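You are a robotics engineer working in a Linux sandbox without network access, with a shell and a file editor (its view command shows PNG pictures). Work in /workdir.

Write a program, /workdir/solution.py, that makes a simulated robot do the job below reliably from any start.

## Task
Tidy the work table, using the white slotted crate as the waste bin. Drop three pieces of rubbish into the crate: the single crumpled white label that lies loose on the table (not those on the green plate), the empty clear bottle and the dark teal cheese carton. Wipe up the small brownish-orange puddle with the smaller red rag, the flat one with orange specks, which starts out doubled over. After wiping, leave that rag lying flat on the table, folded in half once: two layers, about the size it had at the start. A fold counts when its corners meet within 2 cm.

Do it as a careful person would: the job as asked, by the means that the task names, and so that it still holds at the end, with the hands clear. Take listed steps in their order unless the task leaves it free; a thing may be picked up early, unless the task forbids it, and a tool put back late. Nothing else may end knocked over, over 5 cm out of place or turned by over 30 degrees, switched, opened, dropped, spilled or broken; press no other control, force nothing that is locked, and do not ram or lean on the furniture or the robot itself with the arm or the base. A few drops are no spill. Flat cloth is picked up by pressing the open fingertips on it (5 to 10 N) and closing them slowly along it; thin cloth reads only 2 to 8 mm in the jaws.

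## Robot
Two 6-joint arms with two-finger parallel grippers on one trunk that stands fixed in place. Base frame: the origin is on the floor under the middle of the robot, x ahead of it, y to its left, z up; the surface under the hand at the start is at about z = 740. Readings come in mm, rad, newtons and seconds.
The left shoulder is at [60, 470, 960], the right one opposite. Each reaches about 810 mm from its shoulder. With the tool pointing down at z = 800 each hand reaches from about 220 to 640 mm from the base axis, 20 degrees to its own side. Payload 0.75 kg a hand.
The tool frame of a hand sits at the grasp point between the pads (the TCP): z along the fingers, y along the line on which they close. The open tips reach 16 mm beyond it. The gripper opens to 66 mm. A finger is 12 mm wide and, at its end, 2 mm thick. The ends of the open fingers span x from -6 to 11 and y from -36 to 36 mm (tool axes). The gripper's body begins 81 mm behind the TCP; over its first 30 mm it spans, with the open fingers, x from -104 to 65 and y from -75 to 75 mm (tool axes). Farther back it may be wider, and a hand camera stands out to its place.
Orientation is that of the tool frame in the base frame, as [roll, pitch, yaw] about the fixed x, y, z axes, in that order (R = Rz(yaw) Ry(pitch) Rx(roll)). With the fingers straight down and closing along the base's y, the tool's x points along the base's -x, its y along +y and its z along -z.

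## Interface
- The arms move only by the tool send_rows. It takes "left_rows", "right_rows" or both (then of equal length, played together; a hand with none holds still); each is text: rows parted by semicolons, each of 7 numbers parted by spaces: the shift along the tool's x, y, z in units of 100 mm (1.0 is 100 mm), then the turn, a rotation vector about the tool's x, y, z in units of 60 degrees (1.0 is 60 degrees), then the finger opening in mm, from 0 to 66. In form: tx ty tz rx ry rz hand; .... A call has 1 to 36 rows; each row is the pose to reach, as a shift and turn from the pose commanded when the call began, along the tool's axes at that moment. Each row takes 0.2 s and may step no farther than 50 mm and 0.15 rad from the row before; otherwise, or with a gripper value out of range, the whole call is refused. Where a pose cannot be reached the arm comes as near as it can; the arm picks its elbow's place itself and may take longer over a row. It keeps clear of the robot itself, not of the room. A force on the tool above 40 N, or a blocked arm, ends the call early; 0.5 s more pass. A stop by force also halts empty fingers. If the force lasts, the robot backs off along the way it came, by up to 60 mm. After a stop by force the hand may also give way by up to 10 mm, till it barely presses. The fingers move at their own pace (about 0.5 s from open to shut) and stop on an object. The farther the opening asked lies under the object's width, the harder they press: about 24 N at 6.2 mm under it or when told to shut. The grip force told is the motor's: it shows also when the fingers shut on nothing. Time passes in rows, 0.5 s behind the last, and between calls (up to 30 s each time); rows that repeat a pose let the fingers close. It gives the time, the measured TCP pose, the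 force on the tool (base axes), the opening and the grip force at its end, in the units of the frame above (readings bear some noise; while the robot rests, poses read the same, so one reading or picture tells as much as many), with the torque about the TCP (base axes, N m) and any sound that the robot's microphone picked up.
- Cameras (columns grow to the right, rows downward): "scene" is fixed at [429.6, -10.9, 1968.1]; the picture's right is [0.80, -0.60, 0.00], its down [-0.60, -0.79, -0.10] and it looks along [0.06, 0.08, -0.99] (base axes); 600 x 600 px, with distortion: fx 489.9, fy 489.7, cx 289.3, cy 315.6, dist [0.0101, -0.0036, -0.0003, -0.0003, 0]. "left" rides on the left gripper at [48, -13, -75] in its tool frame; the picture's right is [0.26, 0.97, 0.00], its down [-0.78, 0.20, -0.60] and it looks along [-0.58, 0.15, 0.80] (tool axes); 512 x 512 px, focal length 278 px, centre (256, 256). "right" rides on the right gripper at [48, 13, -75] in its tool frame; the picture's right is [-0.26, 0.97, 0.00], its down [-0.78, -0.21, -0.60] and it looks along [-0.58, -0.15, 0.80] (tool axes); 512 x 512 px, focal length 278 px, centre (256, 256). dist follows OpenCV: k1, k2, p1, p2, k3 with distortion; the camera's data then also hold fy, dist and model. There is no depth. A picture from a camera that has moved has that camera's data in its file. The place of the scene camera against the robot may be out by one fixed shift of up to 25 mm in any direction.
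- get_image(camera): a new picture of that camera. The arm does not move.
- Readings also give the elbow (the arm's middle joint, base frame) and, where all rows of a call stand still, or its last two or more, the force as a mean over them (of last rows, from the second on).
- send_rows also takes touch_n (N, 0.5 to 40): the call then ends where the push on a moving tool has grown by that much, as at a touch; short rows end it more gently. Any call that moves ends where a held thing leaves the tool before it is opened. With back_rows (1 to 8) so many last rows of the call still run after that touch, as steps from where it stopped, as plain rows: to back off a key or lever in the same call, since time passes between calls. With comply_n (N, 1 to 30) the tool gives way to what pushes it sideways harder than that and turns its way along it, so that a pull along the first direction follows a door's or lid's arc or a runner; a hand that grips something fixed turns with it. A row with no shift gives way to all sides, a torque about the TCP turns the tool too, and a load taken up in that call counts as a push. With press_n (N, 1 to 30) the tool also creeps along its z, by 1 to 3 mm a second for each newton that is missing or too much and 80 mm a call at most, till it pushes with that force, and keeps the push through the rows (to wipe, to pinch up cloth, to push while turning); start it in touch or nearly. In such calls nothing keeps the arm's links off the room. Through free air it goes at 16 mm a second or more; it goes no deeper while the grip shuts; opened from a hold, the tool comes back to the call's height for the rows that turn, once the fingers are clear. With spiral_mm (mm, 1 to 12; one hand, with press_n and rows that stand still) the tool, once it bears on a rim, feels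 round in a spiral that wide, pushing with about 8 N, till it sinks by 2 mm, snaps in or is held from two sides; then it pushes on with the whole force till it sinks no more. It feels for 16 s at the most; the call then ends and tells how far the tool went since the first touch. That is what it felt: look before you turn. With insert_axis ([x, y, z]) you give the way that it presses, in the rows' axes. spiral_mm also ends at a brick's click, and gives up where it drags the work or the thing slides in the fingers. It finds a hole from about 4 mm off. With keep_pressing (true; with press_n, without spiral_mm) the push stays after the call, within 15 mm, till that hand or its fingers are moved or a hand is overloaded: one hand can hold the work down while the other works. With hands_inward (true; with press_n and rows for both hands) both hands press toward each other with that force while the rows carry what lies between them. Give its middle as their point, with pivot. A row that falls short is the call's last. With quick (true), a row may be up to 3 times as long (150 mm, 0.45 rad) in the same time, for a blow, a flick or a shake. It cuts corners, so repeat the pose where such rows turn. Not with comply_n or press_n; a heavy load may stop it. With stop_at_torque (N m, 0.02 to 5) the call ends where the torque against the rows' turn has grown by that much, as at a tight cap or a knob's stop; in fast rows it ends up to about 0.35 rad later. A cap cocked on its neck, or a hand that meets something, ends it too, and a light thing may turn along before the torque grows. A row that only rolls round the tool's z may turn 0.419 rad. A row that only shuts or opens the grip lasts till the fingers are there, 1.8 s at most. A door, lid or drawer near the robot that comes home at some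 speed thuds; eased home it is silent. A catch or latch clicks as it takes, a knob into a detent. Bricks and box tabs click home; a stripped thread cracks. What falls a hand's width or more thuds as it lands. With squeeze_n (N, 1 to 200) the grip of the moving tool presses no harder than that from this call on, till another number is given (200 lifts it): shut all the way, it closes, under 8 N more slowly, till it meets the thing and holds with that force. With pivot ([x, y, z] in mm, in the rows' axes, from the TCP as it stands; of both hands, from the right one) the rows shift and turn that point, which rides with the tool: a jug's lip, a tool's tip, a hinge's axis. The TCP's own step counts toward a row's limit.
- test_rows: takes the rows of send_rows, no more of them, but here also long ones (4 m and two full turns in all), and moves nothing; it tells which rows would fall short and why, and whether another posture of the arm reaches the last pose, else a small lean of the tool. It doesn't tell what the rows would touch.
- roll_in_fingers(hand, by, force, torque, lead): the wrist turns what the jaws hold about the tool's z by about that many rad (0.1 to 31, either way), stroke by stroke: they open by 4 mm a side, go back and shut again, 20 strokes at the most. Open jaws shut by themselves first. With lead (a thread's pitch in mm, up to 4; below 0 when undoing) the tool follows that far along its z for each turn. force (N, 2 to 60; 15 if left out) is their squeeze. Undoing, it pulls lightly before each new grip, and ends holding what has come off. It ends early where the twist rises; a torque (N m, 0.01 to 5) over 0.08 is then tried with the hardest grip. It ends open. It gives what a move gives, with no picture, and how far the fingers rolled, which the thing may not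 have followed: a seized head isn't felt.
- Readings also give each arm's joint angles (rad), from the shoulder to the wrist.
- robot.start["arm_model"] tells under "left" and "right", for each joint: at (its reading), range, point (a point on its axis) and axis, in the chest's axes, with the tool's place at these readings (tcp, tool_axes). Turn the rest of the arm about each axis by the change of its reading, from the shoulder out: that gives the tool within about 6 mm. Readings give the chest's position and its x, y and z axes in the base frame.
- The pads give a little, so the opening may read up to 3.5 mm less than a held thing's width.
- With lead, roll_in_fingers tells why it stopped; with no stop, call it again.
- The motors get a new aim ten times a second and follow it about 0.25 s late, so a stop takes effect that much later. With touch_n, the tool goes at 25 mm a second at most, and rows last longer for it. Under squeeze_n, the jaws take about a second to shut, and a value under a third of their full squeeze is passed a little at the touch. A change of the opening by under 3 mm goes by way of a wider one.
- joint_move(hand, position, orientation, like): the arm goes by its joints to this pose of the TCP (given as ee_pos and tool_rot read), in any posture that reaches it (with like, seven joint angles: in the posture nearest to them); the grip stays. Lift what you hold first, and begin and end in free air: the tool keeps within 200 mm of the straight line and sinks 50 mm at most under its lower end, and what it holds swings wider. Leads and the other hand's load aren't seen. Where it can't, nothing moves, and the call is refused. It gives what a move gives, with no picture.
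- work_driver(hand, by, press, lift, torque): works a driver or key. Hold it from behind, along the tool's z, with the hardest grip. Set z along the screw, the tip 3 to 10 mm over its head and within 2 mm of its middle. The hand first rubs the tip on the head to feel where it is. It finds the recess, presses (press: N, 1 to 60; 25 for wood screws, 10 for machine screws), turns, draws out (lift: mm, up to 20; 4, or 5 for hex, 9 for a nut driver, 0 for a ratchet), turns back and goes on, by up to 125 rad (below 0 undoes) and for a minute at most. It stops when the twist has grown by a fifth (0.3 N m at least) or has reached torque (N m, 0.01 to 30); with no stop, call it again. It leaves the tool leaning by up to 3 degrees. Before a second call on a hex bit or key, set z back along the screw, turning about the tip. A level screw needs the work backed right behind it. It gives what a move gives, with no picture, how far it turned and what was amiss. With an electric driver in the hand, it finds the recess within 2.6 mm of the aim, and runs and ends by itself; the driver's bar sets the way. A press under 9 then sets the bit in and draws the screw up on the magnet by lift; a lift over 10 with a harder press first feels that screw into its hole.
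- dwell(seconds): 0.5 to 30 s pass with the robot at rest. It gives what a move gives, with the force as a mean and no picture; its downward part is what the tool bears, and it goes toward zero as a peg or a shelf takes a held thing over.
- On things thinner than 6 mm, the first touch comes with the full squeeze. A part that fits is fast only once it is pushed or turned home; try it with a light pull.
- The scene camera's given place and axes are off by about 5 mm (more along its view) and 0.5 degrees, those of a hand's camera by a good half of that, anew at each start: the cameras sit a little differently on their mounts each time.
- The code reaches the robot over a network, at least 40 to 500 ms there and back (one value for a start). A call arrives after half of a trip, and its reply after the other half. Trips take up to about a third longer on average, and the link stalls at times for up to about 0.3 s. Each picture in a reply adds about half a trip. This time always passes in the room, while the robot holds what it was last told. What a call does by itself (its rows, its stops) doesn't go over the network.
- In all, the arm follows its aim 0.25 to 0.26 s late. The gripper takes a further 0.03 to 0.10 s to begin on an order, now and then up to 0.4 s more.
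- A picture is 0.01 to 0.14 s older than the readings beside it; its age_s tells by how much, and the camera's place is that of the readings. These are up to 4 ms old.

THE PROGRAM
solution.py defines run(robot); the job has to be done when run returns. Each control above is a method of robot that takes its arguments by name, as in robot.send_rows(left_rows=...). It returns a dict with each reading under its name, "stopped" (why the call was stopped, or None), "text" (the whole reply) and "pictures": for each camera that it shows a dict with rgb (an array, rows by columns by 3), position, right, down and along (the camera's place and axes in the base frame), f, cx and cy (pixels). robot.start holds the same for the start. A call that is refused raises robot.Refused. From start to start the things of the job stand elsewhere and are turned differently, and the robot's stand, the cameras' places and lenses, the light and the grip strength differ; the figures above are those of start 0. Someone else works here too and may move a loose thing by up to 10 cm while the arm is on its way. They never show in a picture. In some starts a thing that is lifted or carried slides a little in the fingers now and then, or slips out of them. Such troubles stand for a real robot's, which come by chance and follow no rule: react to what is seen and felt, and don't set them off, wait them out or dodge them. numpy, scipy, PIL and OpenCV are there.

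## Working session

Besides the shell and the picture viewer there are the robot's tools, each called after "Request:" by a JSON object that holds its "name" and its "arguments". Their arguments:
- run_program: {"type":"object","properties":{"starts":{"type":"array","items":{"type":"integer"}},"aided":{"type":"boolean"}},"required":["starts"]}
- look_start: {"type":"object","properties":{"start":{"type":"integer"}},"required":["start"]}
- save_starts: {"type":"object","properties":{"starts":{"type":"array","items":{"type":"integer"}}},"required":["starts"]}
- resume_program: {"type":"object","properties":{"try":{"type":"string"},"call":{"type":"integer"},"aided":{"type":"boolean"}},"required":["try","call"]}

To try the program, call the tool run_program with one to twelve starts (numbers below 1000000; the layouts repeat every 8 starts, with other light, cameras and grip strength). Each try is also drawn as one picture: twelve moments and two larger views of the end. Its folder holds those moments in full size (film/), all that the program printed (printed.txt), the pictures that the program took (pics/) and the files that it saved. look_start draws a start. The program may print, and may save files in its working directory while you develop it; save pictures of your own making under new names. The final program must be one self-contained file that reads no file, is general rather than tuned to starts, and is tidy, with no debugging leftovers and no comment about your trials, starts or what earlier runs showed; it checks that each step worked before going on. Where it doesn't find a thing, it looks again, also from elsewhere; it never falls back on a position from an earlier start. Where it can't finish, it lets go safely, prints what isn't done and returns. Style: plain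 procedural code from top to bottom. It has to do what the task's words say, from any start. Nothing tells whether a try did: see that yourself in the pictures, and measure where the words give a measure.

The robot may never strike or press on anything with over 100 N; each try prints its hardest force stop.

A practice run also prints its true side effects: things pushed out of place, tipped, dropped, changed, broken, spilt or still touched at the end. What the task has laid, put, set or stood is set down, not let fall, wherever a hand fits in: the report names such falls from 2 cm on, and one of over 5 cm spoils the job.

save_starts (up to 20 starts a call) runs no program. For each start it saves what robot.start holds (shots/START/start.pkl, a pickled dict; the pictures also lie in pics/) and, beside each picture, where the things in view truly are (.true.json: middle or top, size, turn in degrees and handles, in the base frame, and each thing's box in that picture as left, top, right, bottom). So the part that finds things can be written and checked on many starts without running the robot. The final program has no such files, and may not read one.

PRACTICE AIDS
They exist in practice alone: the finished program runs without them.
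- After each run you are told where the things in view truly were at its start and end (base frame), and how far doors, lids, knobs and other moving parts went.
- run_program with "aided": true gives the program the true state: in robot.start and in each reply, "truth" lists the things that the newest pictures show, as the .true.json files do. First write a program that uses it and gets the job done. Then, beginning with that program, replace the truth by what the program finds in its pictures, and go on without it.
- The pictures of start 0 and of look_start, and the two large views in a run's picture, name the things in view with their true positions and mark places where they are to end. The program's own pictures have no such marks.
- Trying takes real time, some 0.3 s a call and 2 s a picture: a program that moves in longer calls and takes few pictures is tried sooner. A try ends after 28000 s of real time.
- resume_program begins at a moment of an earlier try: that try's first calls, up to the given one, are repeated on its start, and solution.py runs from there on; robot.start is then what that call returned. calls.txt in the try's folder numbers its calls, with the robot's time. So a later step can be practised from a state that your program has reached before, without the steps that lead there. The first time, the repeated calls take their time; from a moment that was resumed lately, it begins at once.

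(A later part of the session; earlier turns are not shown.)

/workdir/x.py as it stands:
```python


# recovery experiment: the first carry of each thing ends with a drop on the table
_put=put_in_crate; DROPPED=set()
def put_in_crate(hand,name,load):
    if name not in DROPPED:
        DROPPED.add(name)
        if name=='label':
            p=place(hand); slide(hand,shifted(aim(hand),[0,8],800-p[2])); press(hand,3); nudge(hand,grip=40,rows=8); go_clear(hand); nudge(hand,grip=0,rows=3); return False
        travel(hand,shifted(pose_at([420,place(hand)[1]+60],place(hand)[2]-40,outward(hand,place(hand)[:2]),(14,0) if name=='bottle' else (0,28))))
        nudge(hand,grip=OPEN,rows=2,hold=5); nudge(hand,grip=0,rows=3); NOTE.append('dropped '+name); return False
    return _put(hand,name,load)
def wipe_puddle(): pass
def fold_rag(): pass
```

View /workdir/v/a.png

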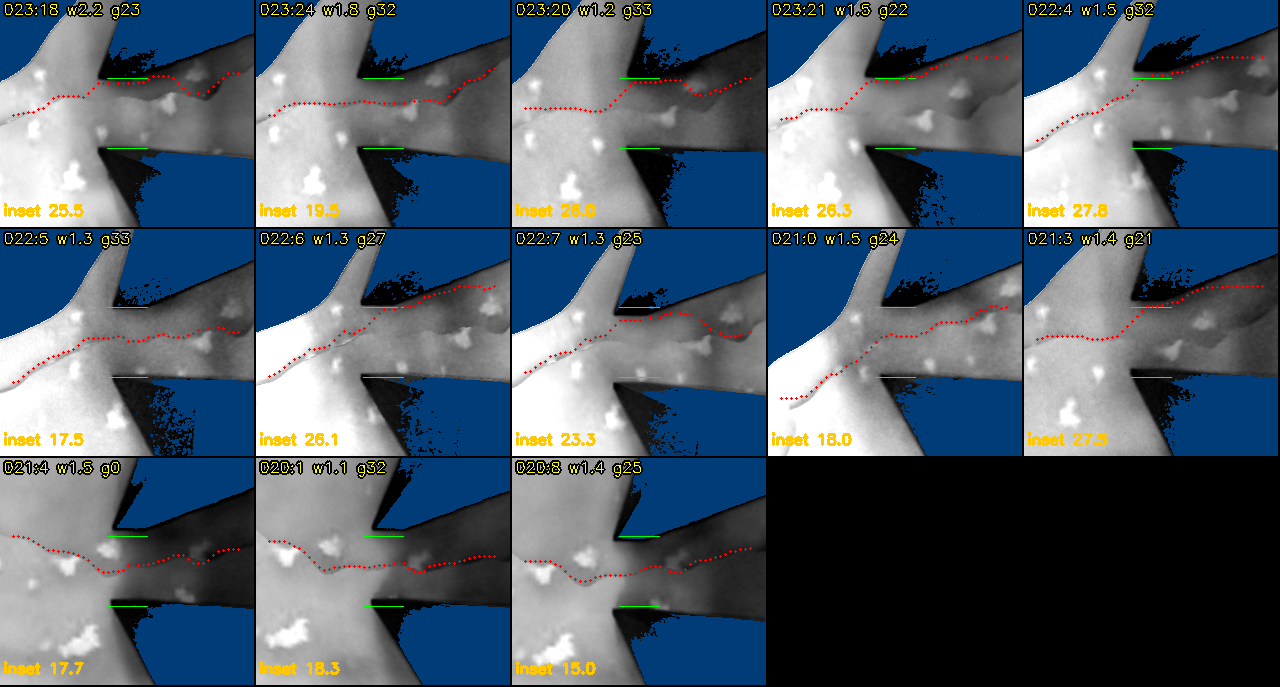

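```bash
cd /workdir && wc -l p_*.py dbg.py x.py && cat p_rag.py
```

```text
  406 p_job.py
  252 p_motion.py
  253 p_rag.py
  156 p_things.py
  264 p_vision.py
   46 dbg.py
   14 x.py
 1391 total


# ---------------------------------------------------------------- wiping and folding

def cloth_shade(colours):
    return redness(colours).clip(0.25, 1) - 0.25


def specks(colours):
    share = colours[..., 1] / (colours[..., 0] + 0.05)
    cloth = grown(grown(grown(redness(colours) > 0.4, 9), -9), -3)
    return blur(np.where(cloth, (share - np.median(share[cloth]) - 0.04).clip(0, 0.15), 0) if cloth.any() else cloth, 2.5)


def silhouette(colours):
    return blur(grown(grown(redness(colours) > 0.4, 9), -9), 2)


def in_rag(rag, points):
    """Places as distances along the fold and from it."""
    return (points - rag['origin']) @ np.array([rag['along'], rag['across']]).T


def fold_marks(rag):
    """The near and far corners of both layers, and a handle for each on the upper layer's edge."""
    middle = rag['origin'] + rag['long'] / 2 * rag['along'] + 65 * rag['across']
    edge = flap_edge(rag['view'], plot(middle, (rag['long'] / 2 + 8, 45), 0.5, rag['angle']))
    outline, traced = in_rag(rag, rag['outline']), in_rag(rag, edge)
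    share = traced[:, 0] / rag['long']
    near, far = traced[abs(share - 0.13) < 0.06], traced[share > 0.8]
    handles = [edge[abs(share - wanted) < 0.03] for wanted in HANDLES]
    if min(map(len, [near, far, *handles])) < 2:
        raise Trouble('the upper layer of the rag does not show')
    under = [outline[np.argmax(outline @ [-1, 0.8])] + [1, -1], outline[np.argmax(outline @ [1, 0.8])] + [2, 0]]
    over = [near[np.argmax(near @ [-0.42, 1])] - [2, 5], far[np.argmax(far @ [1, 1])] - [1, 2]]     # less the shadow
    under, over = (rag['origin'] + corners @ np.array([rag['along'], rag['across']]) for corners in (under, over))
    slopes = [np.clip(wrap(bearing(part[-1] - part[0]) - rag['angle']), -20, 20) for part in handles]
    return {'under': under, 'over': over, 'handles': [part.mean(axis=0) for part in handles],
            'headings': rag['angle'] + np.array(slopes), 'edge': traced}


def follow(rag, marks, view, upper, spot, radius, guess, turns, reach=36):
    """Where a piece of one layer round `spot` is in a later view, and how far it has turned."""
    feature = specks if upper else silhouette
    image = feature(from_above(view, plot(guess, radius + reach, 1.0, rag['angle']), rag['z']))
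    unlikely = 0.15 / radius * np.linalg.norm(plot(np.zeros(2), reach + 0.5, 1.0) + 0.5, axis=-1)
    best = (-1, guess, 0)
    for turn in turns:
        piece = plot(spot, radius, 1.0, rag['angle'] - turn)
        along, across = np.moveaxis(in_rag(rag, piece), -1, 0)
        over_edge = across - np.interp(along, *marks['edge'].T)
        mask = (over_edge < 1) & (across > 8) if upper else (over_edge > -12)
        mask = np.float32(mask & (np.linalg.norm(piece - spot, axis=-1) < radius))
        template = feature(from_above(rag['view'], piece, rag['z']))
        fit = cv2.matchTemplate(image, template, cv2.TM_CCOEFF_NORMED, mask=mask)
        _, score, _, (column, row) = cv2.minMaxLoc(np.nan_to_num(fit, posinf=0, neginf=0).clip(-1, 1) - unlikely)
        if score > best[0]:
            best = (score, guess + (column - reach) * rag['along'] - (row - reach) * rag['across'], turn)
    return best[1:]


def carried(points, old, new, turn):
    return new + (np.array(points) - old) @ turning([0, 0, turn])[:2, :2].T


def marks_now(rag, marks, latest):
    """The marks, followed into a later view: the lower layer by its outline, the upper one by its specks."""
    view, middle, flap = latest['view'], marks['under'].mean(axis=0), marks['over'].mean(axis=0)
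    guess = middle + latest['centre'] - rag['centre']
    lower_at, lower_turn = follow(rag, marks, view, False, middle, 125, guess, np.arange(-30, 30.1, 1.5))
    guess = carried(flap, middle, lower_at, lower_turn) + 8 * rag['across']
    upper_at, upper_turn = follow(rag, marks, view, True, flap, 110, guess, lower_turn + np.arange(-20, 11, 2))
    spots = [*marks['over'], *marks['handles']]
    found = [follow(rag, marks, view, True, spot, 52, guess, upper_turn + np.arange(-15, 16, 3))
             for spot, guess in zip(spots, carried(spots, flap, upper_at, upper_turn))]
    places, turns = zip(*found)
    return {'under': carried(marks['under'], middle, lower_at, lower_turn), 'over': np.array(places[:2]),
            'handles': places[2:], 'headings': marks['headings'] + turns[2:]}


def edge_beyond_finger(hand, view, outwards):
    """How far the upper layer reaches past the finger that stands on it; None if that does not show."""
    pose = measured(hand)
    tips = (pose[:3, 3] + TIP * pose[:3, 2])[:2]
    grid = plot(tips, (34, 17), 0.25, bearing(outwards) + 90)
    edge = flap_edge(view, grid).reshape(-1, 2) - tips
    edge = edge[abs(edge @ heading(bearing(outwards) + 90)) < 6] @ outwards
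    under_tips = np.linalg.norm(grid - tips - ((grid - tips) @ outwards)[..., None] * outwards, axis=-1) < 3
    cloth = grown(redness(blur(from_above(view, grid, TABLE + 3), 1.5)) > 0.3, -1) & under_tips
    if len(edge) < 20 or cloth.sum() < 500:
        return None
    return np.median(edge) - np.percentile((grid[cloth] - tips) @ outwards, 1)


def land(hand, view, spot, pose, opening, force, within):
    """Press the fingertips on the rag, checking from close by that they are at the spot."""
    go_above(hand, pose, 65, opening)
    come_down(hand, pose, 24, 4)
    shift = drift(view, look(hand), spot, TABLE + 3, cloth_shade)
    for _ in range(3):
        if shift is None or length(shift) > 32:
            break
        come_down(hand, shifted(pose, shift), 18)
        press(hand, force)
        now = drift(view, look(hand), spot, TABLE + 3, cloth_shade)
        if now is None:
            break
        miss = pose[:2, 3] + now - place(hand)[:2]
        if length(miss) < within:
            return True
        shift = shift + miss
        rise(hand, 25, step=10)
    go_clear(hand)
    return False


def still_wet(hand, puddle):
    """What is left of the puddle; None if the table is clean there."""
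    view = watch(hand, puddle['middle'], TABLE, 290)
    grid = plot(puddle['middle'], puddle['long'] / 2 + 30, 0.75)
    colours = blur(from_above(view, grid), 1)
    table = np.isfinite(colours[..., 0]) & ~grown(redness(colours) > 0.25, 8)
    wet = grown(grown(table & (tan(colours) > np.percentile(tan(colours)[table], 30) + 0.07), -2), 2)
    return dict(puddle, middle=grid[wet].mean(axis=0)) if wet.sum() * 0.75 ** 2 > 40 else None


def wipe_puddle():
    """Press on the rag and draw it flat, broadside on, right over the puddle."""
    hand = 'right'
    rag = seek(hand, find_rag)
    if rag is None:
        raise Trouble('the small rag was not found')
    grid = plot(rag['middle'], (rag['long'] / 2 + 42, rag['short'] / 2 + 34), 0.5, rag['angle'])
    calibrate(hand, rag, grid, TABLE + 3.5 - 0.015 * in_rag(rag, grid)[..., 1], cloth_shade)    # thicker at the fold
    puddle = seek(hand, find_puddle)
    if puddle is None:
        raise Trouble('the puddle was not found')
    for _ in range(5):
        rag = KNOWN['rag'] = seek(hand, find_rag, rag)
        if rag is None:
            raise Trouble('the small rag was not found')
        centre = rag['centre']
        broadside = bearing(puddle['middle'] - centre) - wrap(bearing(puddle['middle'] - centre) - rag['angle'] + 90, 180)
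        way = heading(broadside + np.clip(wrap(bearing(puddle['middle'] - centre) - broadside) * 0.75, -30, 30))
        offsets = rag['outline'] - centre
        lane = offsets[abs(offsets @ heading(bearing(way) + 90)) < 20] @ way
        spot = centre + min(36, lane.max() - 20) * way
        stroke = way * ((puddle['middle'] - centre) @ way - lane.min() + puddle['long'] / 2)
        yaw = outward(hand, spot) + wrap(rag['angle'] + 90 - outward(hand, spot), 180)
        pose, opening = best_grip(hand, 'rag', np.r_[spot, TABLE], TIP, [(yaw, 24, 0)])
        if not land(hand, rag['view'], spot, pose, opening, 4, 6):
            continue
        goal = place(hand)[:2] + stroke
        for _ in range(3):
            if nudge(hand, goal - place(hand)[:2], step=10, press_n=4):
                break
            press(hand, 4)
        go_clear(hand)
        rag = KNOWN['rag'] = dict(rag, middle=rag['middle'] + stroke)
        puddle = still_wet(hand, puddle)
        if puddle is None:
            return
    raise Trouble('some of the puddle is left')


def pull_upper_layer(hand, view, handle, angle, pull, roll):
    """Pinch the free edge of the upper layer alone and draw it along just over the lower one.

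    One finger presses on the layer and pushes its edge against the other, which `roll` lifts a little.
    Returns whether the pinch held.
    """
    outwards = heading(angle - 90)
    yaw = outward(hand, handle) + wrap(angle - outward(hand, handle), 180)
    poses = (tips_on(handle - 0.5 * outwards, TABLE, yaw, roll * outwards + lean * heading(yaw))
             for lean in range(0, 40, 4))
    pose = next((pose for pose in poses if can_reach(hand, pose, 10)), None)
    if pose is None:
        raise Trouble('the rag is out of reach')
    if not land(hand, view, handle, pose, 21, 4, 3.5):
        return None
    shut(hand, 4)
    held = holds(hand) and STATE['reply'][hand + '_grip_force'] > 4
    if held:
        goal = place(hand) + np.r_[pull, 6]
        rise(hand, 2, step=5)
        for _ in range(9):
            miss = goal - place(hand)
            if length(miss[:2]) < 2 or not holds(hand):
                break
            nudge(hand, 0.6 * miss[:2], 0.5 * miss[2], step=4)
        held = holds(hand)
    nudge(hand, grip=21 if held else 8, rows=5)
    go_clear(hand)
    return held


def fold_rag():
    """Bring the corners of the upper layer onto those of the lower one."""
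    hand, roll = 'right', 1.0
    rag = latest = seek(hand, find_rag, KNOWN.get('rag'))
    if rag is None:
        raise Trouble('the small rag was not found')
    marks = now = fold_marks(rag)
    for attempt in range(8):
        near, far = now['under'] - now['over']
        if max(length(near), length(far)) < 17.5:
            return
        if attempt == 7:
            break
        if length(near) > 16:           # drawn from the near half, the whole layer swings about the fold's end
            which, pull = 0, (near + far) / 3
        else:
            which, pull = 1, 0.9 * far - 0.5 * rag['along'] * (far @ rag['along'])
        held = pull_upper_layer(hand, latest['view'], now['handles'][which], now['headings'][which], pull, roll)
        latest = seek(hand, find_rag, latest)
        if latest is None:
            raise Trouble('the small rag was not found again')
        now = marks_now(rag, marks, latest)
        gained = (np.array([near, far]) - (now['under'] - now['over']))[which] @ pull / (pull @ pull)
        if held is False:
            roll -= 2.5                 # the edge went under the outer finger
        elif held and gained < 0.25:
            roll += 2.5                 # the lower layer came along
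    raise Trouble(f'the corners of the rag are {length(near):.0f} and {length(far):.0f} mm apart')


# ---------------------------------------------------------------- the job

def let_go(hand):
    """Put down what the hand holds, and take the hand out of the way."""
    if holds(hand) and STATE[hand]['grip'] < 1:
        press(hand, 3)
        nudge(hand, grip=OPEN, rows=10)
    go_clear(hand)
    swing(hand, rest_pose(hand), OPEN)


def run(robot):
    begin(robot)
    steps = (('getting ready', 'left', survey),
             ('binning the label', 'left', lambda: bin_rubbish('label', find_label, take_label)),
             ('binning the bottle', 'left', lambda: bin_rubbish('bottle', find_bottle, take_bottle)),
             ('binning the carton', 'left', lambda: bin_rubbish('carton', find_carton, take_carton)),
             ('parking', 'left', lambda: park('left')),
             ('wiping up the puddle', 'right', wipe_puddle),
             ('folding the rag', 'right', fold_rag),
             ('parking', 'right', lambda: park('right')))
    for what, hand, step in steps:
        try:
            step()
        except (Trouble, robot.Refused) as trouble:
            print(f'Not done: {what}: {trouble}')
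            let_go(hand)
```

```bash
cd /workdir && cat p_motion.py p_vision.py
```

```text
"""Tidy the work table: bin the rubbish, wipe up the puddle, leave the rag folded.

Lengths are in mm and angles in degrees, in the robot's base frame. A pose is a 4 x 4 matrix.
"""
import itertools

import cv2
import numpy as np
from scipy.optimize import least_squares
from scipy.spatial.transform import Rotation

TABLE = 740.0
TIP = 16.0                      # the fingertips lie this far beyond the TCP
OPEN = 66.0
UPPER_ARM, FOREARM, HAND = 305.8, 300.0, 200.0
JOINT_LOW = np.radians([-170, -85, 12, -100, 14, -170])
JOINT_HIGH = np.radians([170, 80.5, 162, 100, 124, 170])
CRATE, CRATE_INSIDE = (461.0, 323.0), (415.0, 280.0)        # sides of its rim and of its floor
CRATE_FLOOR, CRATE_TOP = TABLE + 6, TABLE + 145
BOTTLE_TOP, BOTTLE_AXIS = TABLE + 157, TABLE + 24           # standing and lying
HANDLES = (0.42, 0.84)          # how far along the fold the upper layer is pinched
CARTON_FACES = ((122, 58, 35), (122, 35, 58), (58, 35, 122))    # sides of the top face, and its height
SAFE = 955.0                    # a hand at this height passes over all on the table
STAND_EDGE = 188.0              # the robot's own stand overhangs the table this far
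WORK_MIDDLE, WORK_HALF = np.array([430.0, 90.0]), (270, 440)
CRATE_AREA_MIDDLE, CRATE_AREA_HALF = np.array([650.0, 200.0]), (260, 420)
DOWN = np.array([0.0, 0.0, -1.0])

STATE = {}                      # the robot, its last reply, and what is known of each arm
KNOWN = {}                      # where the things are


class Trouble(Exception):
    """A step cannot be done."""


# ---------------------------------------------------------------- geometry

def heading(angle):
    return np.array([np.cos(np.radians(angle)), np.sin(np.radians(angle))])


def bearing(vector):
    return np.degrees(np.arctan2(vector[1], vector[0]))


def wrap(angle, period=360):
    return (angle + period / 2) % period - period / 2


def length(vector):
    return float(np.linalg.norm(vector))


def turning(vector):
    return Rotation.from_rotvec(vector, degrees=True).as_matrix()


def make_pose(point, axes):
    pose = np.eye(4)
    pose[:3, :3], pose[:3, 3] = axes, point
    return pose


def pose_at(xy, z, yaw, lean=(0, 0)):
    """Fingers down, hand camera looking along `yaw`; the fingers then lean along the vector `lean`."""
    axes = turning([lean[1], -lean[0], 0]) @ turning([0, 0, yaw]) @ np.diag([-1.0, 1.0, -1.0])
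    return make_pose([xy[0], xy[1], z], axes)


def shifted(pose, xy=(0, 0), z=0):
    return make_pose(pose[:3, 3] + [xy[0], xy[1], z], pose[:3, :3])


def joints(hand, pose):
    """Waist, upper arm, elbow and wrist angles for a pose, or None where the arm cannot take it."""
    axes = STATE[hand]['twist'].T @ pose[:3, :3]
    x, y, z = pose[:3, 3] - HAND * axes[:, 2] - STATE[hand]['shoulder']
    cosine = (x * x + y * y + z * z - UPPER_ARM ** 2 - FOREARM ** 2) / (2 * UPPER_ARM * FOREARM)
    if abs(cosine) > np.cos(JOINT_LOW[2]):
        return None
    bend = np.arccos(cosine)
    upper = np.arctan2(np.hypot(x, y), z) - np.arctan2(FOREARM * np.sin(bend), UPPER_ARM + FOREARM * cosine)
    waist = np.arctan2(y, x)
    wrist = Rotation.from_euler('ZY', [waist, upper + bend]).inv() * Rotation.from_matrix(axes)
    angles = np.r_[waist, upper, bend, wrist.as_euler('ZYZ')]
    return angles if np.all((angles > JOINT_LOW) & (angles < JOINT_HIGH)) else None


def pose_of_joints(hand, angles):
    waist, upper, bend = angles[:3]
    forearm = Rotation.from_euler('ZY', [waist, upper + bend])
    tool = forearm * Rotation.from_euler('ZYZ', angles[3:])
    point = (Rotation.from_euler('ZY', [waist, upper]).apply([0, 0, UPPER_ARM])
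             + forearm.apply([0, 0, FOREARM]) + tool.apply([0, 0, HAND]))
    return make_pose(STATE[hand]['shoulder'] + point, STATE[hand]['twist'] @ tool.as_matrix())


def outward(hand, xy):
    return bearing(np.asarray(xy) - STATE[hand]['shoulder'][:2])


def can_reach(hand, pose, spare):
    """Whether the arm can take the pose, and one a little farther out and lower too."""
    farther = shifted(pose, spare * heading(outward(hand, pose[:2, 3])), -spare)
    return joints(hand, pose) is not None and joints(hand, farther) is not None


def within_reach(hand, xy, z, yaw, spare=14):
    """The pose at this place with the least outward lean that leaves some reach to spare."""
    for lean in range(0, 56, 2):
        pose = pose_at(xy, z, yaw, lean * heading(outward(hand, xy)))
        if can_reach(hand, pose, spare):
            return pose
    return None


# ---------------------------------------------------------------- motion

def begin(robot):
    STATE.update(robot=robot, reply=robot.start, white={})
    KNOWN.clear()
    KNOWN['binned'] = []
    for hand in ('left', 'right'):
        shoulder = np.add(robot.start['chest position'], robot.start['arm_model'][hand]['point'][1])
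        STATE[hand] = {'shoulder': shoulder, 'twist': np.eye(3), 'mount': np.zeros(3), 'lag': np.zeros(3),
                       'grip': width(hand), 'brightest': 0}
        STATE[hand]['aim'] = measured(hand)


def measured(hand):
    axes = Rotation.from_euler('xyz', STATE['reply'][hand + '_tool_rot']).as_matrix()
    return make_pose(STATE['reply'][hand + '_ee_pos'], STATE[hand]['twist'] @ axes)


def place(hand):
    return np.array(STATE['reply'][hand + '_ee_pos'])


def width(hand):
    return STATE['reply'][hand + '_grip_width']


def aim(hand):
    return STATE[hand]['aim']


def play(hand, poses, grip=None, hold=0, **options):
    """Send the hand through the poses while the fingers go to `grip`. True if nothing stopped it."""
    arm = STATE[hand]
    grips = np.linspace(arm['grip'], arm['grip'] if grip is None else grip, len(poses) + 1)[1:]
    steps = list(zip(poses, grips)) + [(poses[-1], grips[-1])] * hold
    sunk = 0.0
    for first in range(0, len(steps), 24):
        batch = [(shifted(pose, z=sunk), opening) for pose, opening in steps[first:first + 24]]
        axes = arm['twist'].T @ arm['aim'][:3, :3]
        rows = [np.r_[axes.T @ (pose - arm['aim'])[:3, 3] / 100,
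                      Rotation.from_matrix(arm['aim'][:3, :3].T @ pose[:3, :3]).as_rotvec(degrees=True) / 60,
                      np.clip(opening, 0, OPEN)] for pose, opening in batch]
        if 'press_n' in options:
            options['insert_axis'] = (axes.T @ DOWN).tolist()
        text = ';'.join(' '.join(f'{value:.5f}' for value in row) for row in rows)
        reply = STATE['reply'] = STATE['robot'].send_rows(**{hand + '_rows': text}, **options)
        arm['aim'], arm['grip'] = batch[-1]
        if reply['stopped'] or 'out of reach' in reply['text']:
            arm['aim'] = measured(hand)
            return False
        if 'press_n' in options:
            creep = place(hand)[2] - 16 - arm['aim'][2, 3]      # pressing leaves the aim under the hand
            arm['aim'], sunk = shifted(arm['aim'], z=creep), sunk + creep
    return True


def slide(hand, goal, grip=None, step=30, rows=1, **options):
    """Move in a straight line, at most `step` mm a row."""
    start = aim(hand)
    shift = (goal - start)[:3, 3]
    turn = Rotation.from_matrix(goal[:3, :3] @ start[:3, :3].T).as_rotvec(degrees=True)
    count = int(np.ceil(max(rows, length(shift) / step, length(turn) / 7)))
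    poses = [make_pose(start[:3, 3] + share * shift, turning(share * turn) @ start[:3, :3])
             for share in np.arange(1, count + 1) / count]
    return play(hand, poses, grip, **options)


def nudge(hand, xy=(0, 0), z=0, **options):
    return slide(hand, shifted(aim(hand), xy, z), **options)


def swing(hand, goal, grip=None, step=40):
    """Move through free air by the joints, no lower than the straight line."""
    first, last = joints(hand, aim(hand)), joints(hand, goal)
    if first is None or last is None:
        return slide(hand, goal, grip, step)
    for count in range(1, 200):
        poses = [aim(hand)]
        for share in np.arange(1, count + 1) / count:
            pose = pose_of_joints(hand, first + share * (last - first))
            poses.append(shifted(pose, z=max(0, aim(hand)[2, 3] * (1 - share) + goal[2, 3] * share - pose[2, 3])))
        if all(length((b - a)[:3, 3]) < step and length((b - a)[:3, :3]) < 0.19 for a, b in zip(poses, poses[1:])):
            break
    return play(hand, poses[1:], grip)


def settle(hand, point, across=1.5, upright=4):
    """The soft joints trail their aim: move the aim until the readings show the point."""
    for _ in range(5):
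        miss = point - place(hand)
        if abs(miss[2]) < upright:
            miss[2] = 0
            if length(miss) < across:
                return True
        if not nudge(hand, miss[:2], miss[2]):
            break
    return length(point - place(hand)) < 3 * upright


def press(hand, force):
    """Creep straight down until the fingertips bear with this force."""
    for turn in range(5):
        height = place(hand)[2]
        nudge(hand, rows=8, press_n=force)
        if turn and abs(place(hand)[2] - height) < 0.7:
            break


def rise(hand, height, **options):
    """Let off the sideways lag of the joints, then go straight up."""
    here = place(hand)
    slide(hand, make_pose([here[0], here[1], aim(hand)[2, 3]], aim(hand)[:3, :3]))
    return slide(hand, make_pose(here + [0, 0, height + 8], aim(hand)[:3, :3]), **options)


def tips_on(xy, z, yaw, lean=(0, 0)):
    """The pose that puts the middle of the fingertips at this place."""
    pose = pose_at(xy, z, yaw, lean)
    return make_pose(pose[:3, 3] - TIP * pose[:3, 2], pose[:3, :3])


def come_down(hand, pose, clearance, within=1.5):
    """Arrive this far above the pose. Coming in along the same slope each time, the joints trail alike."""
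    arm, out = STATE[hand], outward(hand, pose[:2, 3])
    run_in = -14 * heading(out) + 10 * heading(out + 90)
    for _ in range(4):
        goal = shifted(pose, arm['lag'][:2], clearance + arm['lag'][2])
        slide(hand, shifted(goal, run_in, 42))
        if not slide(hand, goal, step=15):
            return False
        miss = pose[:3, 3] + [0, 0, clearance] - place(hand)
        arm['lag'] = np.clip(arm['lag'] + miss, -16, 16)
        if length(miss[:2]) < within and abs(miss[2]) < 7:
            break
    return True


# ---------------------------------------------------------------- cameras

def look(camera, with_fingers=False):
    """Take a picture. Its colours are scaled so that the table's white is 1."""
    picture = STATE['robot'].get_image(camera=camera)['pictures'][camera]
    colours = np.float32(picture['rgb'])
    view = {'camera': camera, 'position': np.array(picture['position']),
            'axes': np.array([picture['right'], picture['down'], picture['along']]),
            'lens': np.array([[picture['f'], 0, picture['cx'] - 0.5],
                              [0, picture.get('fy', picture['f']), picture['cy'] - 0.5], [0, 0, 1]]),
            'dist': np.array(picture.get('dist', np.zeros(5)), float), 'colours': colours}
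    if camera != 'scene':
        view.update(tcp=place(camera), tool=STATE[camera]['twist'].T @ measured(camera)[:3, :3])
    if camera not in STATE['white']:
        samples = from_above(view, plot([430, 0], 230, 5)) if camera == 'scene' else colours[::4, ::4]
        samples = samples[np.isfinite(samples[..., 0])]
        darkest = samples.min(axis=1)
        STATE['white'][camera] = np.median(samples[darkest >= np.percentile(darkest, 70)], axis=0)
    view['colours'] = colours / STATE['white'][camera]
    if camera != 'scene' and not with_fingers:
        if width(camera) > OPEN - 1:
            STATE[camera]['brightest'] = np.maximum(STATE[camera]['brightest'], view['colours'].max(axis=2))
        hide_fingers(view, width(camera))
    return view


def hide_fingers(view, opening):
    tool = STATE[view['camera']]['twist'] @ view['tool']
    sections = ((TIP, (-7, 10), (-1, 4)), (-48, (-30, 20), (-1, 44)), (-76, (-60, -5), (-1, 50)))
    for side in (1, -1):
        corners = [[x, side * (opening / 2 + y), z] for z, xs, ys in sections for x in xs for y in ys]
        hull = cv2.convexHull(np.int32(pixels(view, view['tcp'] + corners @ tool.T)))
        cv2.fillConvexPoly(view['colours'], hull, (np.nan,) * 3)


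def stance(view):
    """Place and axes of the camera, put right by what has been learnt of its arm."""
    if view['camera'] == 'scene':
        return view['position'], view['axes']
    arm = STATE[view['camera']]
    lever = view['position'] - view['tcp'] + view['tool'] @ arm['mount']
    return view['tcp'] + arm['twist'] @ lever, view['axes'] @ arm['twist'].T


def pixels(view, points):
    position, axes = stance(view)
    x, y, depth = np.moveaxis((points - position) @ axes.T, -1, 0)
    depth = np.where(depth > 10, depth, np.nan)
    x, y = x / depth, y / depth
    square = x * x + y * y
    scale = 1 + square * (view['dist'][0] + square * view['dist'][1])
    return np.stack([x * scale, y * scale], axis=-1) * np.diag(view['lens'])[:2] + view['lens'][:2, 2]


def plot(middle, half, step, angle=0):
    """A grid of places round `middle`. Its columns run along the heading `angle`."""
    half = np.broadcast_to(half, 2)
    along, across = np.meshgrid(np.arange(-half[0], half[0], step), np.arange(-half[1], half[1], step))
    return middle + along[..., None] * heading(angle) + across[..., None] * heading(angle + 90)


def search_grid(middle, half):
    """The spacing and the grid for a search: coarse for the whole table, fine for a part of it."""
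    step = 1.5 if np.max(half) > 300 else 0.75
    return step, plot(middle, half, step)


def from_above(view, grid, z=TABLE):
    """The colours that the view has at the grid's places at height z; NaN outside the picture."""
    points = np.dstack([grid, np.broadcast_to(z, grid.shape[:2])])
    where = np.nan_to_num(pixels(view, points), nan=-9).clip(-9, 9999).astype(np.float32)
    return cv2.remap(view['colours'], where, None, cv2.INTER_LINEAR, borderValue=(np.nan,) * 3)


def blur(image, sigma):
    """Smooth the part of the image that was seen."""
    seen = np.isfinite(image)
    total, weight = (cv2.GaussianBlur(np.float32(part), (0, 0), sigma) for part in (np.nan_to_num(image), seen))
    return np.where(seen, total / (weight + 1e-6), np.nan).astype(np.float32)


def disc(radius):
    return cv2.getStructuringElement(cv2.MORPH_ELLIPSE, (2 * int(radius) + 1,) * 2)


def grown(mask, radius):
    """The mask grown by so many cells, or shrunk if the radius is negative."""
    return (cv2.dilate if radius > 0 else cv2.erode)(np.uint8(mask), disc(abs(radius))) > 0


def patches(mask, grid):
    """The mask's connected parts with their holes filled, largest first."""
    cell = length(grid[0, 1] - grid[0, 0]) ** 2
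    found = []
    for contour in cv2.findContours(np.uint8(mask), cv2.RETR_EXTERNAL, cv2.CHAIN_APPROX_NONE)[0]:
        if len(contour) > 8:
            inside = cv2.drawContours(np.zeros(mask.shape, np.uint8), [contour], 0, 1, -1) > 0
            outline = np.float32(grid[contour[:, 0, 1], contour[:, 0, 0]])
            middle, sides, angle = cv2.minAreaRect(outline)
            found.append({'mask': inside, 'outline': outline, 'area': inside.sum() * cell,
                          'middle': np.array(middle), 'centre': grid[inside].mean(axis=0),
                          'long': max(sides), 'short': min(sides),
                          'angle': angle if sides[0] > sides[1] else angle + 90})
    return sorted(found, key=lambda patch: -patch['area'])


def surround(patch, step, inner, outer):
    """The mask of the band between these two distances from a patch."""
    distance = step * cv2.distanceTransform(np.uint8(~patch['mask']), cv2.DIST_L2, 3)
    return (distance > inner) & (distance < outer)


def watch_pose(hand, xy, z, height, yaw):
    """The pose that shows a place, clear of the fingers, from a camera that high above it."""
    out = heading(outward(hand, xy))
    for lean in range(0, 56, 2):
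        axes = pose_at(xy, z, yaw, lean * out)[:3, :3]
        sight = axes @ [-0.135, 0, 1]
        pose = make_pose(np.r_[xy, z] + sight * height / sight[2] - axes @ [48, 0, -75], axes)
        if can_reach(hand, pose, 10):
            return pose
    return None


def across_picture(hand, xy, angle):
    """The outward yaw that lays a line of this heading across the hand camera's picture."""
    out = outward(hand, xy)
    return out + wrap(angle + (105 if hand == 'right' else 75) - out, 180)


def find_fingertips(view):
    """Learn how the camera sits on its mount from the open fingertips, which are dark in all its pictures."""
    arm = STATE[view['camera']]
    finger = grown(grown(blur(arm['brightest'], 0.8) < 0.55, -1), 1)
    rows, columns = np.nonzero(finger)
    dark = np.c_[columns, rows]
    tips = view['tcp'] + np.array([[6, -OPEN / 2, TIP], [6, OPEN / 2, TIP]]) @ (arm['twist'] @ view['tool']).T
    seen = []
    for expected, inward in zip(pixels(view, tips), (1, -1)):
        near = dark[np.linalg.norm(dark - expected, axis=1) < 36]
        if not 150 < len(near) < 2600:
            return False
        seen.append(near[np.argmax(near @ [0.7 * inward, -1])])

    def miss(mount):
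        arm['mount'] = mount
        return np.r_[(pixels(view, tips) - seen).ravel(), 0.3 * mount]

    fit = least_squares(miss, np.zeros(3))
    good = np.abs(fit.fun[:4]).max() < 4 and length(fit.x) < 13
    arm['mount'] = fit.x if good else np.zeros(3)
    return good


def level(hand, views, grid, z, shade):
    """Learn the hand's true tilt from two views of something flat: a tilt strains one against the other."""
    arm = STATE[hand]
    before = arm['twist']
    frame = complex(*(grid[0, 1] - grid[0, 0]))
    for _ in range(3):
        first, second = (np.nan_to_num(shade(from_above(view, grid, z))) for view in views)
        first = first[32:-32, 32:-32]
        shift = cv2.minMaxLoc(cv2.matchTemplate(second, first, cv2.TM_CCOEFF_NORMED))[3]
        warp = np.float32([[1, 0, shift[0]], [0, 1, shift[1]]])
        try:
            match, warp = cv2.findTransformECC(first, second, warp, cv2.MOTION_AFFINE, (3, 80, 1e-6), None, 5)
        except cv2.error:
            match = 0
            break
        one, other = (stance(view)[0] for view in views)
        strain = complex(warp[0, 0] - warp[1, 1], warp[0, 1] + warp[1, 0]) * frame / frame.conjugate()
        tilt = np.degrees(1) * strain * ((one[2] + other[2]) / 2 - np.mean(z)) / complex(*(other - one)[:2])
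        arm['twist'] = turning([tilt.imag, -tilt.real, 0]) @ arm['twist']
    if match < 0.85 or arm['twist'][2, 2] < np.cos(np.radians(9)):
        arm['twist'] = before
        return False
    arm['aim'] = make_pose(arm['aim'][:3, 3], arm['twist'] @ before.T @ arm['aim'][:3, :3])
    return True


# ---------------------------------------------------------------- rag and puddle

def redness(colours):
    return (colours[..., 0] - colours[..., 1:].max(axis=-1)) / (colours[..., 0] + 0.1)


def tan(colours):
    return (colours[..., 0] - colours[..., 2]) / (colours[..., 0] + 0.1)


def find_rag(view, middle, half):
    """Flat red rags, smallest first: the outline, and the end and heading of the straight, folded edge."""
    _, grid = search_grid(middle, half)
    colours = from_above(view, grid, TABLE + 3)
    found = []
    for patch in patches(grown(grown(redness(colours) > 0.4, -2), 2), grid):
        if 7000 < patch['area'] < 24000 and 150 < patch['long'] < 260 and patch['short'] < 125:
            outline = patch['outline']
            sides = []
            for angle in (patch['angle'], patch['angle'] + 180):
                depth = outline @ heading(angle - 90)
                sides.append((outline[depth < depth.min() + 6], angle))
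            edge, angle = max(sides, key=lambda side: len(side[0]))
            line = cv2.fitLine(edge, cv2.DIST_HUBER, 0, 0.01, 0.01).ravel()
            angle += wrap(bearing(line) - angle, 180)
            along, across = heading(angle), heading(angle - 90)
            origin = line[2:] + along * ((outline - line[2:]) @ along).min()
            found.append(dict(patch, angle=angle, along=along, across=across, origin=origin, z=TABLE + 3))
    return sorted(found, key=lambda rag: rag['area'])


def bare(colours):
    """Where the colours are those of the bare table, in light or in shade."""
    return (np.ptp(colours, axis=-1) < 0.1) & (colours.min(axis=-1) > 0.55)


def find_puddle(view, middle, half):
    """Small brownish patches that have bare table round them, nearest first."""
    step, grid = search_grid(middle, half)
    colours = blur(from_above(view, grid), 1)
    wet = (tan(colours) > 0.09) & (redness(colours) > -0.02) & (redness(colours) < 0.25) & (colours[..., 1] > 0.35)
    found = []
    for patch in patches(grown(grown(grown(wet, 3 / step), -5 / step), 2 / step), grid):
        if 500 < patch['area'] < 4000 and patch['long'] < 90:
            if bare(colours)[surround(patch, step, 6, 14)].mean() > 0.6:
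                found.append(dict(patch, z=TABLE))
    return sorted(found, key=lambda patch: length(patch['middle'] - middle))


def flap_edge(view, grid):
    """The free edge of the rag's upper layer, a thin dark line along the grid: rows of x, y."""
    colours = from_above(view, grid, TABLE + 3)
    cloth = grown(redness(colours) > 0.2, -5)
    speck = grown(redness(blur(colours, 1)) < np.median(redness(colours)[cloth]) - 0.05, 2)
    weight = np.float32(cloth & ~speck)
    light = weight * np.log(np.nan_to_num(colours[..., 0]) + 0.02)
    wide, thin = (cv2.GaussianBlur(light, (0, 0), 3, sigmaY=sigma)
                  / (cv2.GaussianBlur(weight, (0, 0), 3, sigmaY=sigma) + 1e-3) for sigma in (6, 1.2))
    score = np.clip((wide - thin) * weight, -0.01, 0.03)
    steps = np.zeros(score.shape, int)
    total = score[:, 0]
    for column in range(1, score.shape[1]):
        options = np.stack([np.r_[-9, total[:-1]] - 0.003, total, np.r_[total[1:], -9] - 0.003])
        steps[:, column], total = options.argmax(axis=0) - 1, options.max(axis=0) + score[:, column]
    row, edge = int(total.argmax()), []
    for column in range(score.shape[1] - 1, -1, -1):
        if cloth[row, column]:
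            edge.append(grid[row, column])
        row += steps[row, column]
    return np.array(edge[::-1])


def drift(old, new, spot, z, shade):
    """How far what lies round a spot is in the new view from where the old one has it; None if unlike."""
    around, near = (blur(shade(from_above(view, plot(spot, half, 0.5), z)), 1.5)
                    for view, half in ((old, 95), (new, 60)))
    seen = grown(np.isfinite(near), -3)
    if seen.sum() < 5000:
        return None
    cost = cv2.matchTemplate(np.nan_to_num(around), np.nan_to_num(near), cv2.TM_SQDIFF, mask=np.float32(seen))
    least, _, where, _ = cv2.minMaxLoc(cost / seen.sum())
    return 35 - 0.5 * np.array(where) if least < 0.3 * near[seen].var() else None
```

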